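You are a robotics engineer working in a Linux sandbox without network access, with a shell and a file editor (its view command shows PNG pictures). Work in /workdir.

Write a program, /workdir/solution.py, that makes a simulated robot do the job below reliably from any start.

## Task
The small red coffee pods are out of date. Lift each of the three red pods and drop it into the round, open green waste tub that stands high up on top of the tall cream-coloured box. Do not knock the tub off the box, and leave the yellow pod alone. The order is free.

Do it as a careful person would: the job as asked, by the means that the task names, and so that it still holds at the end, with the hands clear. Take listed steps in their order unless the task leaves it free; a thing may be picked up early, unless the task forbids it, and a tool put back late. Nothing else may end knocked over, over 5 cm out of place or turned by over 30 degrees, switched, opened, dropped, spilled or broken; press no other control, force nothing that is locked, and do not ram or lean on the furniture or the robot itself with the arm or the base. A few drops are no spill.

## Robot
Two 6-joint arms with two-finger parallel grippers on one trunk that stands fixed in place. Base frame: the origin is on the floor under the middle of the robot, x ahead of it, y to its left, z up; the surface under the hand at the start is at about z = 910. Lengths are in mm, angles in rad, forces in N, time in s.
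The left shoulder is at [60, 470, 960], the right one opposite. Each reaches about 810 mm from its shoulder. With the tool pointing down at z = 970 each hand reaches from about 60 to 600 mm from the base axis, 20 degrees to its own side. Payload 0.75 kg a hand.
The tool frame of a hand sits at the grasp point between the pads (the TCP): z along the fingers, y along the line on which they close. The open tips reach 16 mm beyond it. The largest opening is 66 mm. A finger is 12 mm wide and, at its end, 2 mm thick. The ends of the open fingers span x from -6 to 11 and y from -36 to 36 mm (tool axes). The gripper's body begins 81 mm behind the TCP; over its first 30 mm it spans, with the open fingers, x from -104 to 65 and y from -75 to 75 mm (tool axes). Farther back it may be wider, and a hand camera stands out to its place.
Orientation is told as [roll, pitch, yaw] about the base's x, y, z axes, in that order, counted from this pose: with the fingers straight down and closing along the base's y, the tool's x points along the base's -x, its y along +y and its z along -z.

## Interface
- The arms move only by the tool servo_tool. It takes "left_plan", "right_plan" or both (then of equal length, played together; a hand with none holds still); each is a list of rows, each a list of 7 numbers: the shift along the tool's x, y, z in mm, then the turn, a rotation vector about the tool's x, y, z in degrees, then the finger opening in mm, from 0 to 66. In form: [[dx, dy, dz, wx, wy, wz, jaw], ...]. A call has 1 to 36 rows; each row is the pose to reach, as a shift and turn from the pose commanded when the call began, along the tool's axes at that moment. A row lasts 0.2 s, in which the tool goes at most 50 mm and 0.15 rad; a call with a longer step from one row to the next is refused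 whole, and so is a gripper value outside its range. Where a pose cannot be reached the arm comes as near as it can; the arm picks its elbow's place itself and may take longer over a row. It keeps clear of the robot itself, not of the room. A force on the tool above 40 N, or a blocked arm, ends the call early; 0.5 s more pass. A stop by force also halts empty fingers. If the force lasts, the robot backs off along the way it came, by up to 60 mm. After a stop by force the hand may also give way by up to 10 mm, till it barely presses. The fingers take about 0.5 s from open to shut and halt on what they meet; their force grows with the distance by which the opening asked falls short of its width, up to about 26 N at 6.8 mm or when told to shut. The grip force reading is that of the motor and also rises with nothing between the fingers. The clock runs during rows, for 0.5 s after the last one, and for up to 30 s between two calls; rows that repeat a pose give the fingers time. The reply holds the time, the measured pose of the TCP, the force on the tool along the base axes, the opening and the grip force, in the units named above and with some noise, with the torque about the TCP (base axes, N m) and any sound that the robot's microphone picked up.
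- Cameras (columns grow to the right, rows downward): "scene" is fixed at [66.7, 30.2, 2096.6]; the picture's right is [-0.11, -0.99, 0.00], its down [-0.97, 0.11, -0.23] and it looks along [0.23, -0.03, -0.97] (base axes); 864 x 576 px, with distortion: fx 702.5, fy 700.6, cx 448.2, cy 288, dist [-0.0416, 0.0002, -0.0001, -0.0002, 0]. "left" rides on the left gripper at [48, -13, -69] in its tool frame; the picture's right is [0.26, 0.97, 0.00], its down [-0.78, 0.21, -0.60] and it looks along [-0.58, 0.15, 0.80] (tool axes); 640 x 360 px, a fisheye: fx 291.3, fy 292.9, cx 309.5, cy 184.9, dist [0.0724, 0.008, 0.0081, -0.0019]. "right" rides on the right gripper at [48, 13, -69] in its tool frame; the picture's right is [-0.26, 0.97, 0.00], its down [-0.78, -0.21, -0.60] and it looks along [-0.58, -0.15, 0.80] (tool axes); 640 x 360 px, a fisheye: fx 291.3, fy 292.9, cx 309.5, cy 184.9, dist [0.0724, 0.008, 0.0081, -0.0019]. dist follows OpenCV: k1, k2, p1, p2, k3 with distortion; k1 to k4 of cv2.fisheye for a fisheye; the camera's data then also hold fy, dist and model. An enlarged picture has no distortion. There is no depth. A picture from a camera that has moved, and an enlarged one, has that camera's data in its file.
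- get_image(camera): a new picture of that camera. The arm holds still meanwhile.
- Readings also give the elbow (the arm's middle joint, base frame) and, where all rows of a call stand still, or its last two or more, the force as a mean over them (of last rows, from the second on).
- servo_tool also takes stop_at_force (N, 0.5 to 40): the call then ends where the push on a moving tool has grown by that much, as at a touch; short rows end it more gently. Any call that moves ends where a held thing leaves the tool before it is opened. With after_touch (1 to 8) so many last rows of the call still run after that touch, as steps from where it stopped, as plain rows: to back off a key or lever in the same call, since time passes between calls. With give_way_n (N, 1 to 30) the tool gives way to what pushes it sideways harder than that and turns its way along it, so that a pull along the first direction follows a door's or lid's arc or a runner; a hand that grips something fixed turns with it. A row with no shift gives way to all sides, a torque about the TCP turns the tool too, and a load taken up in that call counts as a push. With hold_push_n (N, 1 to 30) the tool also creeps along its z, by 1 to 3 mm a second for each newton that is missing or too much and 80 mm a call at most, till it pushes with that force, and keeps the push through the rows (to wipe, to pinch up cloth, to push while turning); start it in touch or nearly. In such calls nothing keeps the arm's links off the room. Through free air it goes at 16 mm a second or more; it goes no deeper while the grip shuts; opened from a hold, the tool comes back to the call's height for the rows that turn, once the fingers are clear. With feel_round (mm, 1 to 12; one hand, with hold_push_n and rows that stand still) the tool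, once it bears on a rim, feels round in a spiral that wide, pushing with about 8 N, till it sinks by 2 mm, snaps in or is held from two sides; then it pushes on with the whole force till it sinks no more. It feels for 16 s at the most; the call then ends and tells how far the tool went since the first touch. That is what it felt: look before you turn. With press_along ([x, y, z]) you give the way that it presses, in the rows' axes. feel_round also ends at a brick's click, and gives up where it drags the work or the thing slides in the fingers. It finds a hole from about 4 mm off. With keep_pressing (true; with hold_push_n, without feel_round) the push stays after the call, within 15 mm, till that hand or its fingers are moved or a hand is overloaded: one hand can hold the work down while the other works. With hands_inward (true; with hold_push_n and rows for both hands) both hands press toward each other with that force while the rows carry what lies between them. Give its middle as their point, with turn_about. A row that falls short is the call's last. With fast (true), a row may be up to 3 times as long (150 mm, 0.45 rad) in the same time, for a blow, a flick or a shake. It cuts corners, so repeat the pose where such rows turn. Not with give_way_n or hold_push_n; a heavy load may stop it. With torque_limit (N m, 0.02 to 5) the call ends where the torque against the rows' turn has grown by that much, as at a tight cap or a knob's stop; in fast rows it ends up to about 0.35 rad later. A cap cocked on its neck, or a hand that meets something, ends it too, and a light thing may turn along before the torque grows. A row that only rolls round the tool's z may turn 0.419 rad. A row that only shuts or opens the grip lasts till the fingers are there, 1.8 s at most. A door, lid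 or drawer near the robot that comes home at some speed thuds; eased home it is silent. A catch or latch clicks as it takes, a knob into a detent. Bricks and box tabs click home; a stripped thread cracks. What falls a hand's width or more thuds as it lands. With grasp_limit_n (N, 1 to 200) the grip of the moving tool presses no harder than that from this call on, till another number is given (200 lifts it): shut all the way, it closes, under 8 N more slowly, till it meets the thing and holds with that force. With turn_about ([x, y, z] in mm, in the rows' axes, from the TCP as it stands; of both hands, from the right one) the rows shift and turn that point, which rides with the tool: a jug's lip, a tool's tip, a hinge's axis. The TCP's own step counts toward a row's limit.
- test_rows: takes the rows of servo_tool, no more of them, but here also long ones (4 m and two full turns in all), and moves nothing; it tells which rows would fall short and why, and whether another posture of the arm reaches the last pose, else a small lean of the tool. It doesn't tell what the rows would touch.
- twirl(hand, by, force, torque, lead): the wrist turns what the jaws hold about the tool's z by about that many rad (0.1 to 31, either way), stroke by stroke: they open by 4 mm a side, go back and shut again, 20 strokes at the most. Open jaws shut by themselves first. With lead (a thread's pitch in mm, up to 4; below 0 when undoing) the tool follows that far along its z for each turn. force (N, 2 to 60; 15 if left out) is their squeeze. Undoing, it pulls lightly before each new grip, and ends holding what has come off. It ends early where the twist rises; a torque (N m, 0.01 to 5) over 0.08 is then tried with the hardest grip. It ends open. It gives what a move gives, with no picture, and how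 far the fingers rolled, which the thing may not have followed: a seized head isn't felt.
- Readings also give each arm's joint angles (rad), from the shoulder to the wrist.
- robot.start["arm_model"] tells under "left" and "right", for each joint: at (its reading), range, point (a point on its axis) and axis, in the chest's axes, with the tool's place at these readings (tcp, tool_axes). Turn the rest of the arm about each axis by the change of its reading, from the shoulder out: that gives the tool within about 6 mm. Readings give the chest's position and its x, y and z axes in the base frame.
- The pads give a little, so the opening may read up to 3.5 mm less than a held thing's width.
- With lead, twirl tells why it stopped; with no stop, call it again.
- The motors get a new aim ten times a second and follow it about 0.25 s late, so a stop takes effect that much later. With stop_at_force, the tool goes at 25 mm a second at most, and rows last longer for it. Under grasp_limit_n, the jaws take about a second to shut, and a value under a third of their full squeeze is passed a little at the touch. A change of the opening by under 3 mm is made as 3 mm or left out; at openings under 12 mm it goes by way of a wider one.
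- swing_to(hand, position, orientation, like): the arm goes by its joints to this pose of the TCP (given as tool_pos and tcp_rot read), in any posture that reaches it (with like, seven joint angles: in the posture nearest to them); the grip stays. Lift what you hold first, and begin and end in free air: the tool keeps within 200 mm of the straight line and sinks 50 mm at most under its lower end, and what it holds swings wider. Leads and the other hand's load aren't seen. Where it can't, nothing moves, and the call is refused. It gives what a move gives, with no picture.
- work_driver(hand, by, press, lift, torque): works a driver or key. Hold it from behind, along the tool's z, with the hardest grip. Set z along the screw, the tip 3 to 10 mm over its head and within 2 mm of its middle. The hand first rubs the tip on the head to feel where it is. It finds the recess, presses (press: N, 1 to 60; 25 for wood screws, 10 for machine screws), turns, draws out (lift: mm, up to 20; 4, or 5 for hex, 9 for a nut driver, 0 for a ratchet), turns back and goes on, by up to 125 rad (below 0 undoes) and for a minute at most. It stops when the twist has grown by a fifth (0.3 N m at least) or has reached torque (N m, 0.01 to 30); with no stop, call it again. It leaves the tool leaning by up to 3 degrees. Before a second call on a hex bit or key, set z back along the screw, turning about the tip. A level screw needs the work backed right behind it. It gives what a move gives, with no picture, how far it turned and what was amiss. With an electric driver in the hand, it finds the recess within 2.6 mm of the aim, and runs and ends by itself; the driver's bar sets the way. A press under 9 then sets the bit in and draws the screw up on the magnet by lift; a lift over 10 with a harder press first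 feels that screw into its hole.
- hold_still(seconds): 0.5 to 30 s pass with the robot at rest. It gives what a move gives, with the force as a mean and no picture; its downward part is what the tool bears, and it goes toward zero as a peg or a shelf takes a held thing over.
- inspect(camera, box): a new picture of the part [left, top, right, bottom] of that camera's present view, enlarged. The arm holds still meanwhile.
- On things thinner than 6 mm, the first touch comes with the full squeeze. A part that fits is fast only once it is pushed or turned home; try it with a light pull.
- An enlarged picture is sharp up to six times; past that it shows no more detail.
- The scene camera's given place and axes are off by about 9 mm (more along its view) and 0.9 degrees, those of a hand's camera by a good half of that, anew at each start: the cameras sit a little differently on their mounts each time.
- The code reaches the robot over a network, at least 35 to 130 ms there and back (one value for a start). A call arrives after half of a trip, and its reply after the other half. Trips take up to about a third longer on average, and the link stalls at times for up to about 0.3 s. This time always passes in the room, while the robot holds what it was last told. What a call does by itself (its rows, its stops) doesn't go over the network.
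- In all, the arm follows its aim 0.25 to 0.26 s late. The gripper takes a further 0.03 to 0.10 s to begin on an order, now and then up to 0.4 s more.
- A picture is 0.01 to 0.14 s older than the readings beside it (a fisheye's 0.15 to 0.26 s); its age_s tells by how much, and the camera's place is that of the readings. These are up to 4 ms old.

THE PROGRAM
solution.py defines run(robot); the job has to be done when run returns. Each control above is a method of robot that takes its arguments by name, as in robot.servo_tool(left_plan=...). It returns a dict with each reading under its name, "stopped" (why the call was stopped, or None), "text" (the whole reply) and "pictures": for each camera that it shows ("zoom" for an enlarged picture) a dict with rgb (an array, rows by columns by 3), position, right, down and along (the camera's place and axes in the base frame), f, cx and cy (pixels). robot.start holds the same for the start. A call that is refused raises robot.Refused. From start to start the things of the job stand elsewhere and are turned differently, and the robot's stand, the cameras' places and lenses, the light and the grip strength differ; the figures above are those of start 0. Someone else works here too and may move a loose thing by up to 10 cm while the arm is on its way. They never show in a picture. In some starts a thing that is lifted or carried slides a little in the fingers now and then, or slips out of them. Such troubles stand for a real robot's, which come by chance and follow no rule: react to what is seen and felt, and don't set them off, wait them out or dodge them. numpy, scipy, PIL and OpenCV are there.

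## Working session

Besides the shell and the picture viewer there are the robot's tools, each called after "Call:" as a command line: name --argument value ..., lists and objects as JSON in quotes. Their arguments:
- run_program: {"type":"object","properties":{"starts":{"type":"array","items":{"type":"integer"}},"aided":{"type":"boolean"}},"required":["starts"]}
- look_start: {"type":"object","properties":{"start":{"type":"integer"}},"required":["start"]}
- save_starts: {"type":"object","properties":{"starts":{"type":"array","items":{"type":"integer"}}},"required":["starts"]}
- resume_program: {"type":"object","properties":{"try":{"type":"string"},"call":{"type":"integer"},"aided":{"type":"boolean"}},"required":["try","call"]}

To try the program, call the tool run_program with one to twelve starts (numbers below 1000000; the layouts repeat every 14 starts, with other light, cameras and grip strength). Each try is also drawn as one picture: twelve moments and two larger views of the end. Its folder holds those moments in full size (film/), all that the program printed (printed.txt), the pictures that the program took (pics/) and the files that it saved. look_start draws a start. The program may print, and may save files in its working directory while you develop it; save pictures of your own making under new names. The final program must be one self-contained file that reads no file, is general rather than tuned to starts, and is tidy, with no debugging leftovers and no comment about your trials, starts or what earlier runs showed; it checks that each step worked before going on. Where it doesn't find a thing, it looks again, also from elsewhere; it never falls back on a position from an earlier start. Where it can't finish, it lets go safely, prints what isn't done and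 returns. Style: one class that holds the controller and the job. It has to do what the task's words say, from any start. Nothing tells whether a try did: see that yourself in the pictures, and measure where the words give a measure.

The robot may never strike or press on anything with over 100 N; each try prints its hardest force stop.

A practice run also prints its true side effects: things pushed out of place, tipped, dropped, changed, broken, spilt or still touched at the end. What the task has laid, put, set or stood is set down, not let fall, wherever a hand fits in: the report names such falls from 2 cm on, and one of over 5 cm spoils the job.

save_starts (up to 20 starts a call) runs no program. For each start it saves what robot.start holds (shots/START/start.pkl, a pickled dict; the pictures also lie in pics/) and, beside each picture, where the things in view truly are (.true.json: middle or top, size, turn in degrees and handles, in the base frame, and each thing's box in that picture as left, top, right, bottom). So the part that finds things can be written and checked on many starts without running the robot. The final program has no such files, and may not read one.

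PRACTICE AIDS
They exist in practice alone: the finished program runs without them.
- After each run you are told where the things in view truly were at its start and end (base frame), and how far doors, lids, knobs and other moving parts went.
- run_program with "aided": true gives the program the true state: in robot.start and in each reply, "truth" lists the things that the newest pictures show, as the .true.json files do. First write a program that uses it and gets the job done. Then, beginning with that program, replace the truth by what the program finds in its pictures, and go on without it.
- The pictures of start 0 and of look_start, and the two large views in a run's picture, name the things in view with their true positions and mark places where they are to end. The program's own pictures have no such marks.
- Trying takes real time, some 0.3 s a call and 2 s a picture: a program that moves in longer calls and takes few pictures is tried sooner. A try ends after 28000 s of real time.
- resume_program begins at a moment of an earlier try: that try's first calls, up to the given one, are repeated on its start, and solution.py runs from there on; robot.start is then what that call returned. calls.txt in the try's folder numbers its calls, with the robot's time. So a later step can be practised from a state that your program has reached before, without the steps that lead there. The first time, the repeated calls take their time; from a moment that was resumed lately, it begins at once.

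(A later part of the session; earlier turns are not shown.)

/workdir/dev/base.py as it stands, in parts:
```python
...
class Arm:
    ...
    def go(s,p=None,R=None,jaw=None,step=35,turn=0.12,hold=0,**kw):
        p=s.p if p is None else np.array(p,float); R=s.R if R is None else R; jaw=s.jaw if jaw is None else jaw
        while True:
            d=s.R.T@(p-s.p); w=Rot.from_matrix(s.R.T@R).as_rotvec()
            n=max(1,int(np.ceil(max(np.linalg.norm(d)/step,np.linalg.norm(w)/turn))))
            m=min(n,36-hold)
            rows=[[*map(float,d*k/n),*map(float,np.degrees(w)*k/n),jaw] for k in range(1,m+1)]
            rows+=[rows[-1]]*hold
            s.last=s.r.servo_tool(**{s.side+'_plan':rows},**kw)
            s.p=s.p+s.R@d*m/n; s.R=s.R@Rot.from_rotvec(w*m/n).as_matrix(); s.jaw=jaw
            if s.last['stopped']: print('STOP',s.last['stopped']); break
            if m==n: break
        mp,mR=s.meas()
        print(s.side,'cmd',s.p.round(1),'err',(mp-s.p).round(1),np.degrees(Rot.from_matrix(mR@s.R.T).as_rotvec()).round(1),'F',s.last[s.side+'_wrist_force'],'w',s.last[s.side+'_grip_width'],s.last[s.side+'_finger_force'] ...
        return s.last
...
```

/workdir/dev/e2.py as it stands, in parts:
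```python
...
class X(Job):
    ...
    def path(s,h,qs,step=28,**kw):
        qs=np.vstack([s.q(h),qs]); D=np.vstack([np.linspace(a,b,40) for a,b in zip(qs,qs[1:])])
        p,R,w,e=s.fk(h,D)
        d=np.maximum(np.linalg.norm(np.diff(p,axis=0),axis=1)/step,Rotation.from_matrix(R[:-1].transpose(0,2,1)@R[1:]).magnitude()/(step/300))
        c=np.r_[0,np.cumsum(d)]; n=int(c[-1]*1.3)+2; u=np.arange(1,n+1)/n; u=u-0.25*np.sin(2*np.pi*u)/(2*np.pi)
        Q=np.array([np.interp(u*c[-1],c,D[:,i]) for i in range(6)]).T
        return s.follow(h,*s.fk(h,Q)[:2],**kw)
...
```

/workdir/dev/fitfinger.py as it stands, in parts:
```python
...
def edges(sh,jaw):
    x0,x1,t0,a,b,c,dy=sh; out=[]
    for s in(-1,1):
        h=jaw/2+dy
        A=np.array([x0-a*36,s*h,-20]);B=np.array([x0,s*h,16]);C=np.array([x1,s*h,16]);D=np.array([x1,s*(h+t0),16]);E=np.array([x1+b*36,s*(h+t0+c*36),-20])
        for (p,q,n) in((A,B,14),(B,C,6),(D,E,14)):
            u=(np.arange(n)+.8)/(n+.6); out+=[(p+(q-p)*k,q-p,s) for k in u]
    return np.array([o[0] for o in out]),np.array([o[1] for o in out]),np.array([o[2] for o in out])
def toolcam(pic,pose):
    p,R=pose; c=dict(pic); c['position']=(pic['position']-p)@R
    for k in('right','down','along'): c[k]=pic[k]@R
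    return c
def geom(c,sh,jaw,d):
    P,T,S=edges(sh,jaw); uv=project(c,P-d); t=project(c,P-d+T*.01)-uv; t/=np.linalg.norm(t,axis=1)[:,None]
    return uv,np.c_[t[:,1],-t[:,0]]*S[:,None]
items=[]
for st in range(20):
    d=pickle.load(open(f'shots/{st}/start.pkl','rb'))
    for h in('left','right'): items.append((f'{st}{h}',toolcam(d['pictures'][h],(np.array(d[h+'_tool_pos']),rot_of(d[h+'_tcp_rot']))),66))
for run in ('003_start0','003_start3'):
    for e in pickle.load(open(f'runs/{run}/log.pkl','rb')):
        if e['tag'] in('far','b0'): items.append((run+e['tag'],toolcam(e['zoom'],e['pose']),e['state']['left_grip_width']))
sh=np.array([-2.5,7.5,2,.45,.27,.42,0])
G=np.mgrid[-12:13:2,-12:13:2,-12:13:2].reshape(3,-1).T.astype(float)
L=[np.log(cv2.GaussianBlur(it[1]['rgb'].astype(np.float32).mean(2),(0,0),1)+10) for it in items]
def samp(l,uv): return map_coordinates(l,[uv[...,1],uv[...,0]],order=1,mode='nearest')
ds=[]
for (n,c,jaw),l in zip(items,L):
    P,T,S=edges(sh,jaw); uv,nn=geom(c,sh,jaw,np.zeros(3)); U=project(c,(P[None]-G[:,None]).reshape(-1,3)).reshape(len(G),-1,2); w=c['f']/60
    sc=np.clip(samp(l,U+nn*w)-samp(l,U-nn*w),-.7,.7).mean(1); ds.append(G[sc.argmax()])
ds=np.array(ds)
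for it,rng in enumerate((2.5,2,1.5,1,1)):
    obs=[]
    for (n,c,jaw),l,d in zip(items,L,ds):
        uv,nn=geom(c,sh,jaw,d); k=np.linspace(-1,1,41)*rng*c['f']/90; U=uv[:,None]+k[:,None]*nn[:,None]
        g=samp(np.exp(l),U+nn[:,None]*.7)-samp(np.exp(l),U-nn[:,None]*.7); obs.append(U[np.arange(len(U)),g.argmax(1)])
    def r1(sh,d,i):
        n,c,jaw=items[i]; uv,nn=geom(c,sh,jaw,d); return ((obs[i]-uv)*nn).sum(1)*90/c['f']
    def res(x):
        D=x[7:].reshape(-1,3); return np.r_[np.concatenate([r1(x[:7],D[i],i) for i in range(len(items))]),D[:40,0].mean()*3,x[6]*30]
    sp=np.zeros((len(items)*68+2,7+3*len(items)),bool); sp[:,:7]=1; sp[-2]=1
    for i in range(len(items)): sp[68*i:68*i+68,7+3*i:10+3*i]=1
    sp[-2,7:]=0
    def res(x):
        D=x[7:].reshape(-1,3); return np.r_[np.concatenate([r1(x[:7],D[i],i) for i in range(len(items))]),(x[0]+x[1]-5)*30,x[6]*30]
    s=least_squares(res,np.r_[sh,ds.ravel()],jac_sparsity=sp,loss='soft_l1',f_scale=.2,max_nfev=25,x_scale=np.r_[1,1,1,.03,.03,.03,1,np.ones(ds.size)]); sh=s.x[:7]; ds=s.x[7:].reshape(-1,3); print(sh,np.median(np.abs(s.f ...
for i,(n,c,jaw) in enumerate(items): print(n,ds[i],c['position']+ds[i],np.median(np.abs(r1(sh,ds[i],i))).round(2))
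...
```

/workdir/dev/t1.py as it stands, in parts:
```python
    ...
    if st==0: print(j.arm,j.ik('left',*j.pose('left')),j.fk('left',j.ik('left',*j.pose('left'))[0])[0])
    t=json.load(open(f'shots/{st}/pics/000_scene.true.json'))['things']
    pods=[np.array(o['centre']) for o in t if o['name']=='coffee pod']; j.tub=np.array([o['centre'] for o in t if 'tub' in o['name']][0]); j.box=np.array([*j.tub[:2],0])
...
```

View /workdir/dev/m1.png

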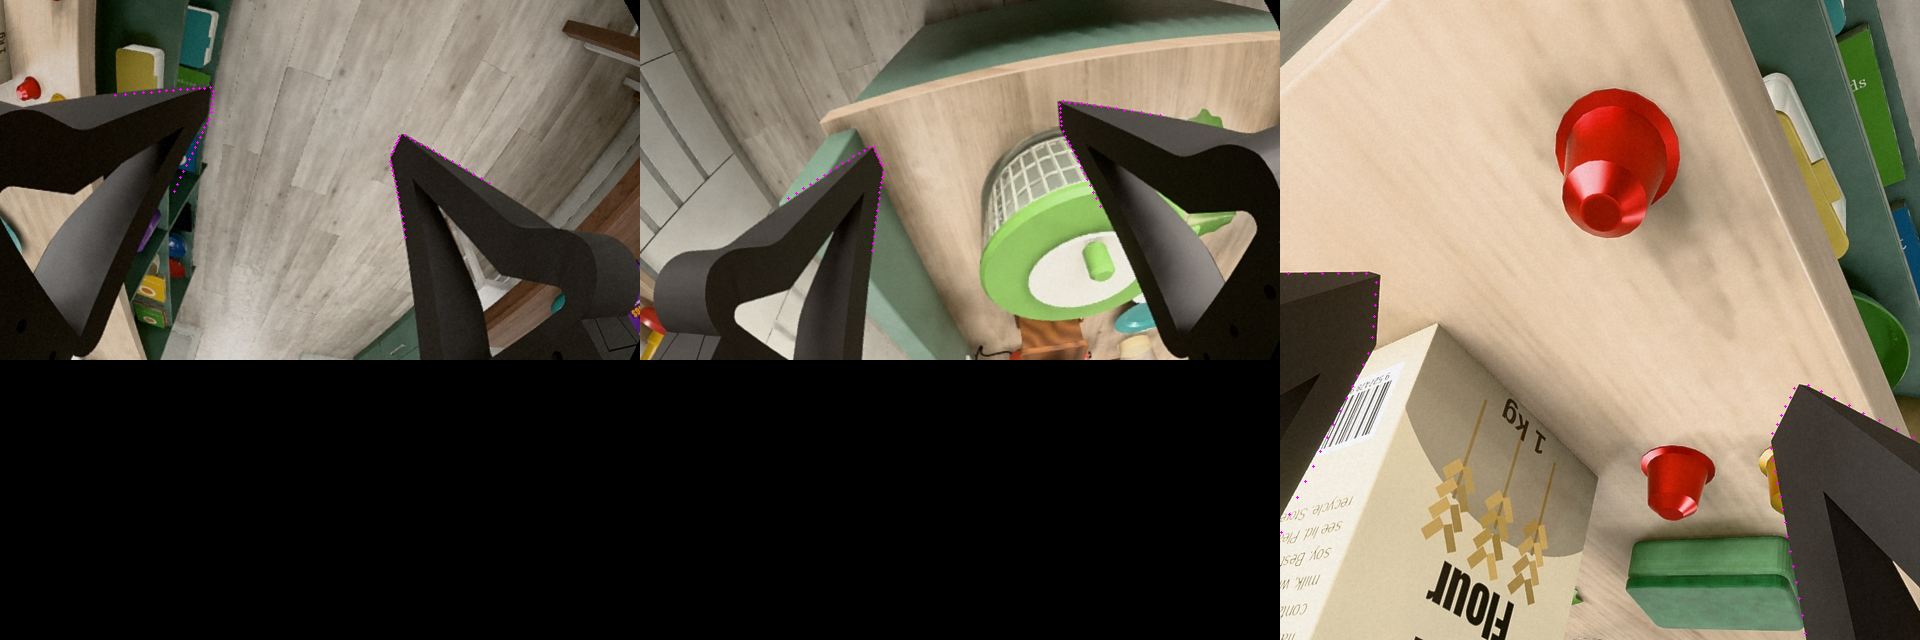

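```bash
cd /workdir; python3 - <<'E'
s=open('dev/fitfinger.py').read()
s=s.replace("x0,x1,t0,a,b,c,dy=sh; out=[]","x0,x1,t0,a,b,c,e=sh; dy=0; out=[]").replace("A=np.array([x0-a*36,s*h,-20])","A=np.array([x0-a*36,s*(h+e*36),-20])")
s=s.replace("sh=np.array([-2.5,7.5,2,.45,.27,.42,0])","sh=np.array([-2.6,7.6,1,.35,.21,.43,-.03])").replace("x[6]*30]","0*x[6]]").replace("G=np.mgrid[-12:13:2,-12:13:2,-12:13:2]","G=np.mgrid[-12:13:1.5,-12:13:1.5,-12:13:1.5]").replace("w=c['f']/60","w=c['f']/90").replace("max_nfev=25","max_nfev=60,tr_solver='exact'").replace("jac_sparsity=sp,","")
s=s.replace("(2.5,2,1.5,1,1)","(2,1.5,1)")
open('dev/fitfinger.py','w').write(s)
E
time python3 dev/fitfinger.py
```

```text
[-2.24  7.24 -0.01  0.15  0.2   0.46 -0.07] 0.24327999320961527
[-2.47  7.47  0.79  0.2   0.2   0.45 -0.01] 0.16471749526396548
[-2.44  7.44  1.5   0.3   0.21  0.42  0.06] 0.1280105743295314
0left [-5.    1.46 -7.27] [ 43.46 -10.67 -76.41] 0.19
0right [-3.38 -4.19  0.01] [ 44.42   9.87 -70.35] 0.14
1left [ 1.08 -4.62 -8.65] [ 48.94 -17.95 -77.79] 0.31
1right [-0.68 -6.29 -3.8 ] [ 48.26   5.96 -74.04] 0.21
2left [-3.81 -2.36 -2.12] [ 43.14 -15.53 -71.47] 0.13
2right [ 4.4  -1.02  1.76] [ 52.38  10.13 -68.68] 0.1
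3left [  5.59  -2.02 -16.41] [ 53.79 -15.41 -85.78] 0.28
3right [-5.72 -5.97  7.28] [ 43.64   6.37 -63.45] 0.1
4left [  3.61  -1.8  -14.42] [ 50.4  -13.6  -81.89] 0.1
4right [1.01 0.74 4.57] [ 47.49  13.82 -65.89] 0.16
5left [ 3.   -0.63 -7.17] [ 50.55 -13.88 -76.22] 0.18
5right [-4.69 -1.69  3.24] [ 43.36  10.07 -66.74] 0.07
6left [ 6.77  2.26 -7.43] [ 55.03 -10.07 -76.57] 0.1
6right [-3.35 -1.94 10.38] [ 43.65  12.09 -60.36] 0.06
7left [ 0.95 -0.5   6.74] [ 49.33 -12.63 -62.4 ] 0.08
7right [-2.54 -0.55  1.99] [ 44.59  13.59 -68.85] 0.09
8left [ 0.47  0.93 -4.08] [ 48.72 -12.33 -73.08] 0.13
8right [-3.98 -3.52  4.23] [ 44.99   9.49 -66.45] 0.2
9left [ 0.49  2.16 -0.15] [ 47.56 -10.81 -69.24] 0.16
9right [-0.95 -0.79 -0.06] [ 46.68  10.45 -70.7 ] 0.08
10left [ 4.58  3.73 -3.27] [ 52.76  -9.07 -72.43] 0.11
10right [-1.29 -0.24 -0.81] [ 47.23  13.6  -71.15] 0.08
11left [-0.03 -0.19 -3.21] [ 47.92 -13.56 -72.21] 0.07
11right [-1.37  3.01 -3.53] [ 47.79  15.57 -73.91] 0.09
12left [ 7.26 -3.19 -6.58] [ 55.68 -16.03 -75.85] 0.15
12right [-2.32 -6.83  7.98] [ 45.89   6.84 -62.81] 0.12
13left [ 3.99 -3.55 -1.81] [ 51.65 -16.65 -71.08] 0.11
13right [ 4.86  4.38 -9.81] [ 52.99  16.14 -79.39] 0.11
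14left [-6.9   0.25 -5.03] [ 40.95 -13.58 -73.57] 0.1
14right [ 1.53 -6.51 -2.88] [ 50.33   5.5  -73.44] 0.15
15left [-8.75 -6.41 -0.13] [ 39.51 -18.25 -69.17] 0.27
15right [-2.31 -4.03  9.36] [ 44.34   9.33 -61.09] 0.12
16left [-1.26  1.19 -9.87] [ 46.18 -11.05 -78.91] 0.19
16right [-4.18 -2.13  4.68] [ 42.16  10.21 -65.82] 0.18
17left [  5.5   -3.58 -12.24] [ 52.43 -15.48 -81.27] 0.21
17right [-3.66 -1.51  5.33] [ 43.37  10.35 -65.16] 0.21
18left [ 7.91 -3.78 -4.81] [ 55.22 -16.19 -73.88] 0.14
18right [-3.57  1.54  2.67] [ 43.5   13.39 -67.57] 0.16
19left [-7.33  5.88 10.56] [ 40.13  -7.16 -58.69] 0.08
19right [1.46 4.45 2.23] [ 49.31  16.11 -68.06] 0.05
003_start0far [-6.65  4.02 -4.23] [ 42.02  -9.15 -73.73] 0.15
003_start0b0 [-6.46  3.64 -4.23] [ 41.94  -9.21 -73.83] 0.12
003_start0far [-6.9   3.16 -4.77] [ 42.06  -9.36 -73.78] 0.16
003_start0b0 [-6.83  3.37 -4.33] [ 41.99  -9.1  -73.66] 0.09
003_start0far [-5.89  4.33 -4.74] [ 42.02  -9.3  -73.96] 0.13
003_start0b0 [-6.09  4.53 -4.54] [ 41.95  -9.17 -73.75] 0.12
003_start3far [ 0.17  3.11 -3.88] [ 47.69  -9.85 -72.56] 0.13
003_start3b0 [ 0.53  3.37 -3.5 ] [ 47.82  -9.85 -72.46] 0.1
003_start3far [ 0.28  3.25 -3.46] [ 47.78  -9.8  -72.48] 0.15
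003_start3b0 [ 0.42  3.24 -3.75] [ 47.78  -9.89 -72.41] 0.12
003_start3far [ 0.27  3.6  -3.54] [ 48.03  -9.78 -72.53] 0.08
003_start3b0 [ 0.56  3.29 -3.88] [ 48.    -9.94 -72.98] 0.08
[ 0.91 -0.74 -4.87] [-1.54 -1.65  2.24] [4.2  3.19 6.61]
real	2m3.304s
user	2m15.605s
sys	0m0.228s
```

View /workdir/dev/m1.png

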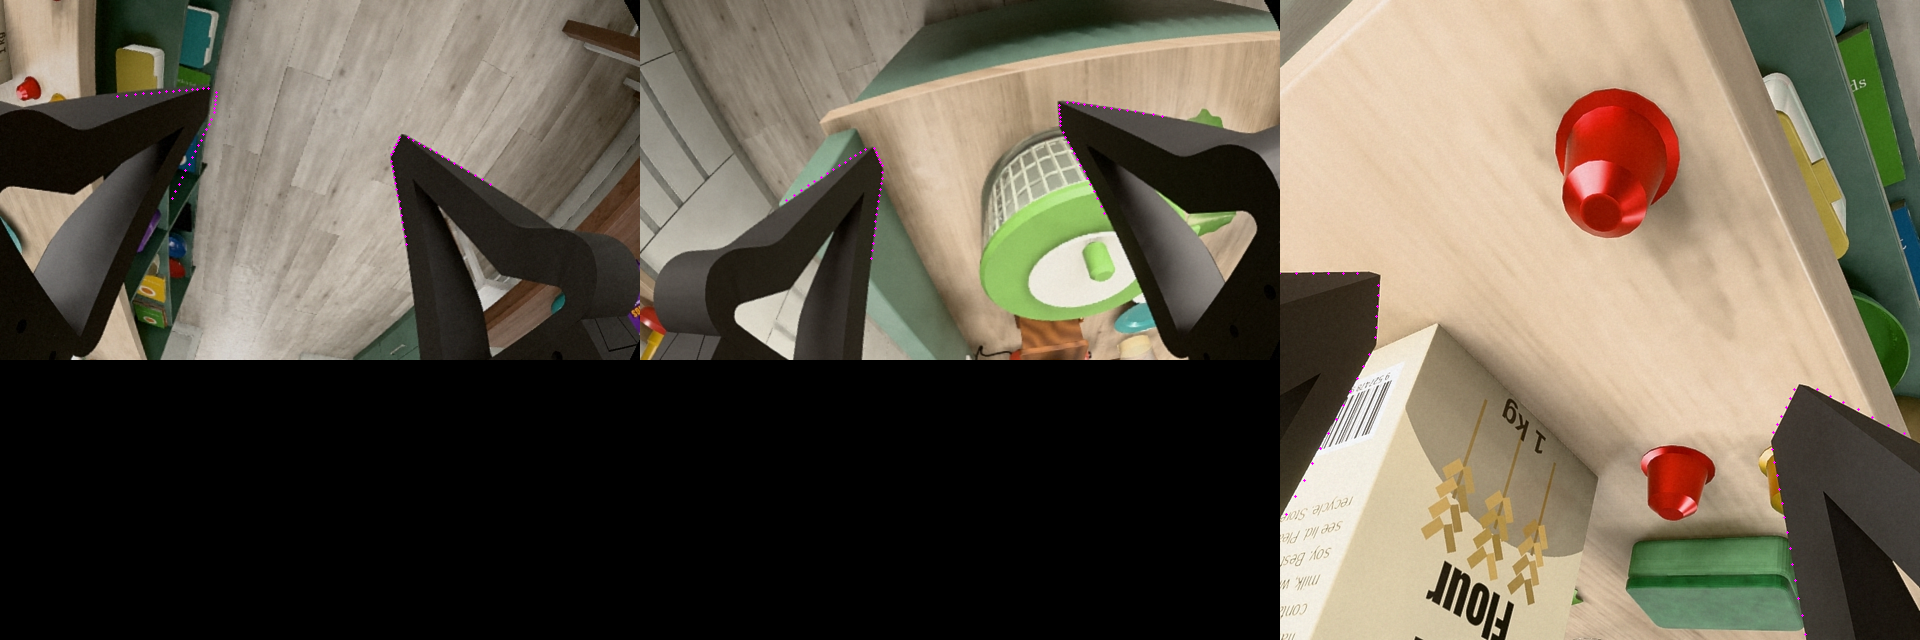

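```bash
cd /workdir; python3 - <<'E'
s=open('dev/fitfinger.py').read()
head=s[:s.index('items=[]')].replace("x0,x1,t0,a,b,c,e=sh; dy=0;","x0,x1,t0,a,b,c,e,dy=sh;")
open('dev/fitfinger2.py','w').write(head+'''
items=[]
for k,run in enumerate(('003_start0','003_start3')):
    L=pickle.load(open(f'runs/{run}/log.pkl','rb')); mount=None
    for e in L:
        if e['tag'] in('far','b0','b50','closed'):
            c=toolcam(e['zoom'],e['pose']); mount=mount or c
            for key in('position','right','down','along'): c[key]=mount[key]
            items.append((k,c,e['state']['left_grip_width'],e['tag']))
L=[cv2.GaussianBlur(it[1]['rgb'].astype(np.float32).mean(2),(0,0),1) for it in items]
def samp(l,uv): return map_coordinates(l,[uv[...,1],uv[...,0]],order=1,mode='nearest')
x=np.r_[-2.44,7.44,1.5,.3,.21,.42,.06,0,-6.65,4,-4.2,.2,3.1,-3.9]
for rng in (2,1.5,1,1,.7,.7):
    obs=[];W=[]
    for (k,c,jaw,tag),l in zip(items,L):
        uv,nn=geom(c,x[:8],jaw,x[8+3*k:11+3*k]); t=np.linspace(-1,1,61)*rng*c['f']/90; U=uv[:,None]+t[:,None]*nn[:,None]
        g=samp(l,U+nn[:,None]*.7)-samp(l,U-nn[:,None]*.7); obs.append(U[np.arange(len(U)),g.argmax(1)]); W.append((g.max(1)>12)&(uv.min(1)>5)&(uv.max(1)<635))
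    def r1(x,i):
        k,c,jaw,tag=items[i]; uv,nn=geom(c,x[:8],jaw,x[8+3*k:11+3*k]); return (((obs[i]-uv)*nn).sum(1)*90/c['f'])[W[i]]
    s=least_squares(lambda x:np.r_[np.concatenate([r1(x,i) for i in range(len(items))]),(x[0]+x[1]-5)*30],x,loss='soft_l1',f_scale=.1); x=s.x; print(x,np.median(np.abs(s.fun)))
print([(items[i][3],np.median(np.abs(r1(x,i))).round(2),W[i].sum()) for i in range(len(items))])
ims=[]
for i in (2,3,7):
    k,c,jaw,tag=items[i]; im=c['rgb'][:,:,::-1].copy()
    for u in geom(c,x[:8],jaw,x[8+3*k:11+3*k])[0]: cv2.circle(im,tuple(u.round().astype(int)),1,(255,0,255),-1)
    ims.append(im)
cv2.imwrite('dev/m1.png',np.hstack(ims)); print({k:v for k,v in items[0][1].items() if k!='rgb'})
''')
E
time python3 dev/fitfinger2.py
```

```text
[-2.43  7.43  2.2   0.36  0.2   0.45  0.1  -0.09 -6.6   3.96 -3.85  0.38  3.03 -3.57] 0.05650523989830647
[-2.44  7.44  2.08  0.36  0.19  0.45  0.1  -0.09 -6.61  3.96 -3.82  0.36  3.03 -3.59] 0.05222755363875902
[-2.43  7.43  2.12  0.36  0.19  0.45  0.1  -0.09 -6.62  3.97 -3.81  0.35  3.03 -3.58] 0.06447710440647227
[-2.43  7.43  2.12  0.36  0.19  0.45  0.1  -0.1  -6.62  3.97 -3.82  0.35  3.03 -3.57] 0.06550397741533444
[-2.43  7.43  2.13  0.36  0.19  0.45  0.1  -0.09 -6.62  3.97 -3.8   0.35  3.03 -3.58] 0.0642383695047223
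[-2.43  7.43  2.14  0.36  0.19  0.45  0.1  -0.09 -6.61  3.97 -3.81  0.36  3.03 -3.58] 0.06732258516112807
[('far', np.float64(0.07), np.int64(45)), ('b50', np.float64(0.07), np.int64(46)), ('b0', np.float64(0.07), np.int64(47)), ('closed', np.float64(0.07), np.int64(64)), ('far', np.float64(0.05), np.int64(47)), ('b50', np.float64(0.05), np.int64(47)), ('b0', np.float64(0.05), np.int64(47)), ('closed', np.float64(0.07), np.int64(63)), ('far', np.float64(0.07), np.int64(40)), ('b50', np.float64(0.07), np.int64(43)), ('b0', np.float64(0.07), np.int64(46)), ('closed', np.float64(0.05), np.int64(61)), ('far', np.float64(0.05), np.int64(45)), ('b50', np.float64(0.05), np.int64(46)), ('b0', np.float64(0.05), np.int64(46)), ('closed', np.float64(0.08), np.int64(60)), ('far', np.float64(0.05), np.int64(46)), ('b50', np.float64(0.05), np.int64(46)), ('b0', np.float64(0.05), np.int64(46)), ('closed', np.float64(0.07), np.int64(57)), ('far', np.float64(0.05), np.int64(45)), ('b50', np.float64(0.05), np.int64(45)), ('b0', np.float64(0.09), np.int64(46)), ('closed', np.float64(0.05), np.int64(61))]
{'position': array([ 48.66, -13.17, -69.5 ]), 'right': array([0.26, 0.97, 0.  ]), 'down': array([-0.78,  0.21, -0.6 ]), 'along': array([-0.58,  0.15,  0.8 ]), 'f': 670.7, 'cx': 318.4, 'cy': 509.6, 'age_s': 0.177}
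real	0m4.308s
user	0m6.871s
sys	0m0.135s
```

View /workdir/dev/m1.png

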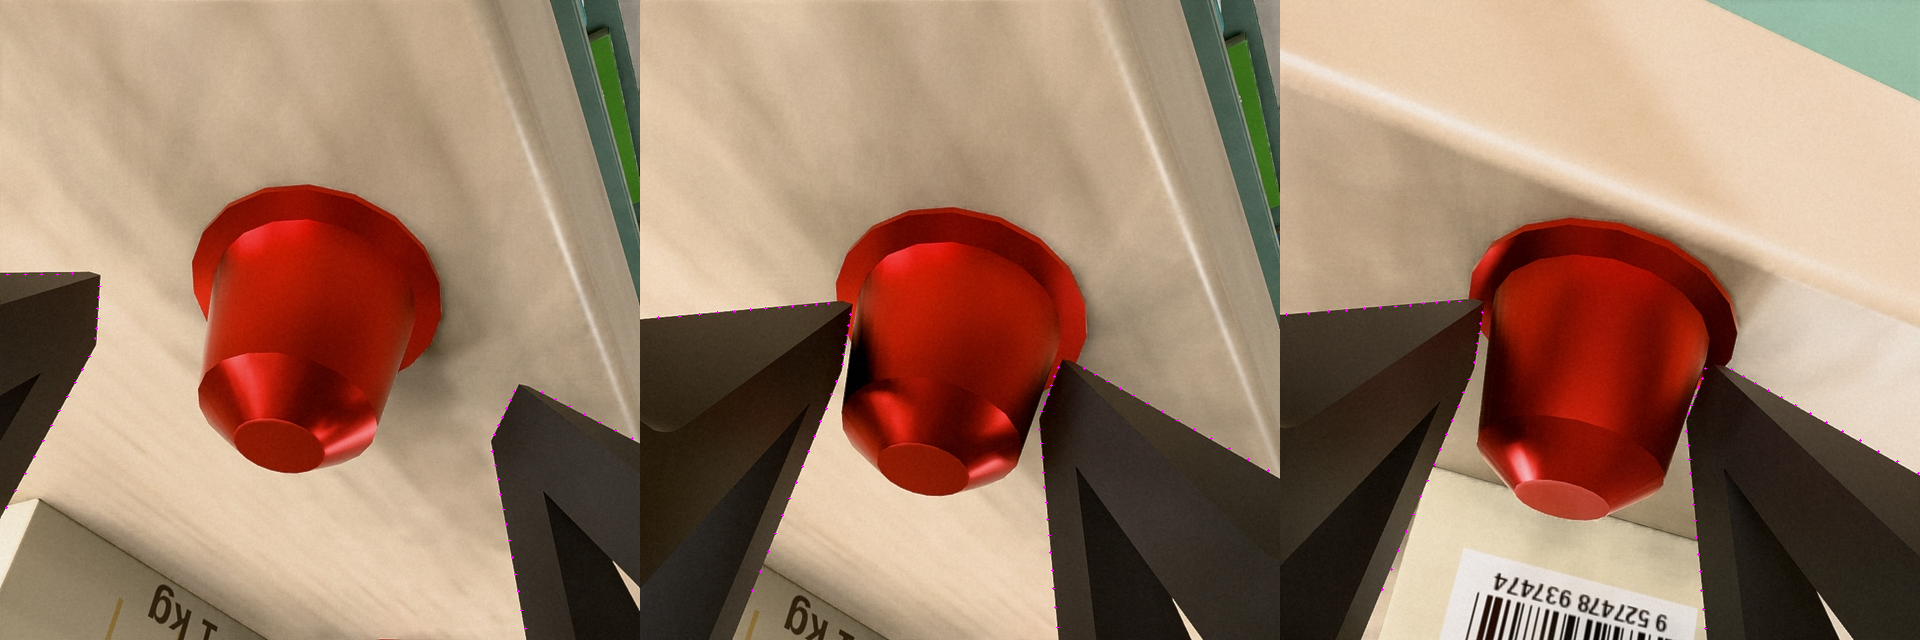

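Call:
save_starts --starts '[20,21,22,23,24,25,26,27,28,29,30,31,32,33,34,35,36,37,38,39]'

```text
shots/20: start.pkl, pics/000_scene.true.json, pics/000_right.true.json, pics/000_left.true.json
shots/21: start.pkl, pics/000_scene.true.json, pics/000_right.true.json, pics/000_left.true.json
shots/22: start.pkl, pics/000_scene.true.json, pics/000_right.true.json, pics/000_left.true.json
shots/23: start.pkl, pics/000_scene.true.json, pics/000_right.true.json, pics/000_left.true.json
shots/24: start.pkl, pics/000_scene.true.json, pics/000_right.true.json, pics/000_left.true.json
shots/25: start.pkl, pics/000_scene.true.json, pics/000_right.true.json, pics/000_left.true.json
shots/26: start.pkl, pics/000_scene.true.json, pics/000_right.true.json, pics/000_left.true.json
shots/27: start.pkl, pics/000_scene.true.json, pics/000_right.true.json, pics/000_left.true.json
shots/28: start.pkl, pics/000_scene.true.json, pics/000_right.true.json, pics/000_left.true.json
shots/29: start.pkl, pics/000_scene.true.json, pics/000_right.true.json, pics/000_left.true.json
shots/30: start.pkl, pics/000_scene.true.json, pics/000_right.true.json, pics/000_left.true.json
shots/31: start.pkl, pics/000_scene.true.json, pics/000_right.true.json, pics/000_left.true.json
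shots/32: start.pkl, pics/000_scene.true.json, pics/000_right.true.json, pics/000_left.true.json
shots/33: start.pkl, pics/000_scene.true.json, pics/000_right.true.json, pics/000_left.true.json
shots/34: start.pkl, pics/000_scene.true.json, pics/000_right.true.json, pics/000_left.true.json
shots/35: start.pkl, pics/000_scene.true.json, pics/000_right.true.json, pics/000_left.true.json
shots/36: start.pkl, pics/000_scene.true.json, pics/000_right.true.json, pics/000_left.true.json
shots/37: start.pkl, pics/000_scene.true.json, pics/000_right.true.json, pics/000_left.true.json
shots/38: start.pkl, pics/000_scene.true.json, pics/000_right.true.json, pics/000_left.true.json
shots/39: start.pkl, pics/000_scene.true.json, pics/000_right.true.json, pics/000_left.true.json
```

Call:
save_starts --starts '[40,41,42,43,44,45,46,47,48,49,50,51,52,53,54,55,56,57,58,59]'

```text
shots/40: start.pkl, pics/000_scene.true.json, pics/000_right.true.json, pics/000_left.true.json
shots/41: start.pkl, pics/000_scene.true.json, pics/000_right.true.json, pics/000_left.true.json
shots/42: start.pkl, pics/000_scene.true.json, pics/000_right.true.json, pics/000_left.true.json
shots/43: start.pkl, pics/000_scene.true.json, pics/000_right.true.json, pics/000_left.true.json
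shots/44: start.pkl, pics/000_scene.true.json, pics/000_right.true.json, pics/000_left.true.json
shots/45: start.pkl, pics/000_scene.true.json, pics/000_right.true.json, pics/000_left.true.json
shots/46: start.pkl, pics/000_scene.true.json, pics/000_right.true.json, pics/000_left.true.json
shots/47: start.pkl, pics/000_scene.true.json, pics/000_right.true.json, pics/000_left.true.json
shots/48: start.pkl, pics/000_scene.true.json, pics/000_right.true.json, pics/000_left.true.json
shots/49: start.pkl, pics/000_scene.true.json, pics/000_right.true.json, pics/000_left.true.json
shots/50: start.pkl, pics/000_scene.true.json, pics/000_right.true.json, pics/000_left.true.json
shots/51: start.pkl, pics/000_scene.true.json, pics/000_right.true.json, pics/000_left.true.json
shots/52: start.pkl, pics/000_scene.true.json, pics/000_right.true.json, pics/000_left.true.json
shots/53: start.pkl, pics/000_scene.true.json, pics/000_right.true.json, pics/000_left.true.json
shots/54: start.pkl, pics/000_scene.true.json, pics/000_right.true.json, pics/000_left.true.json
shots/55: start.pkl, pics/000_scene.true.json, pics/000_right.true.json, pics/000_left.true.json
shots/56: start.pkl, pics/000_scene.true.json, pics/000_right.true.json, pics/000_left.true.json
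shots/57: start.pkl, pics/000_scene.true.json, pics/000_right.true.json, pics/000_left.true.json
shots/58: start.pkl, pics/000_scene.true.json, pics/000_right.true.json, pics/000_left.true.json
shots/59: start.pkl, pics/000_scene.true.json, pics/000_right.true.json, pics/000_left.true.json
```

```bash
cd /workdir; cat > dev/feat.py <<'E'
import sys,json,os; sys.path.insert(0,'dev')
from base import *
rows=[]
sts=sorted(int(s) for s in os.listdir('shots'))
tiles=[]
for st in sts:
    pic=pickle.load(open(f'shots/{st}/start.pkl','rb'))['pictures']['scene']
    t=json.load(open(f'shots/{st}/pics/000_scene.true.json'))['things']; tub=[o for o in t if 'tub' in o['name'] and 'scraps' in o['name']][0]
    b=tub['box']; u,v=(b[0]+b[2])//2,(b[1]+b[3])//2
    im=cv2.copyMakeBorder(pic['rgb'],200,200,200,200,0)[v+200-105:v+200+135,u+200-120:u+200+120,::-1].copy(); cv2.putText(im,str(st),(3,15),0,.5,(255,0,255),1); tiles.append(im)
while len(tiles)%8: tiles.append(tiles[0]*0)
cv2.imwrite('dev/m1.png',np.vstack([np.hstack(tiles[k:k+8]) for k in range(0,len(tiles),8)]))
E
python3 dev/feat.py
```

```text
(no output)
```

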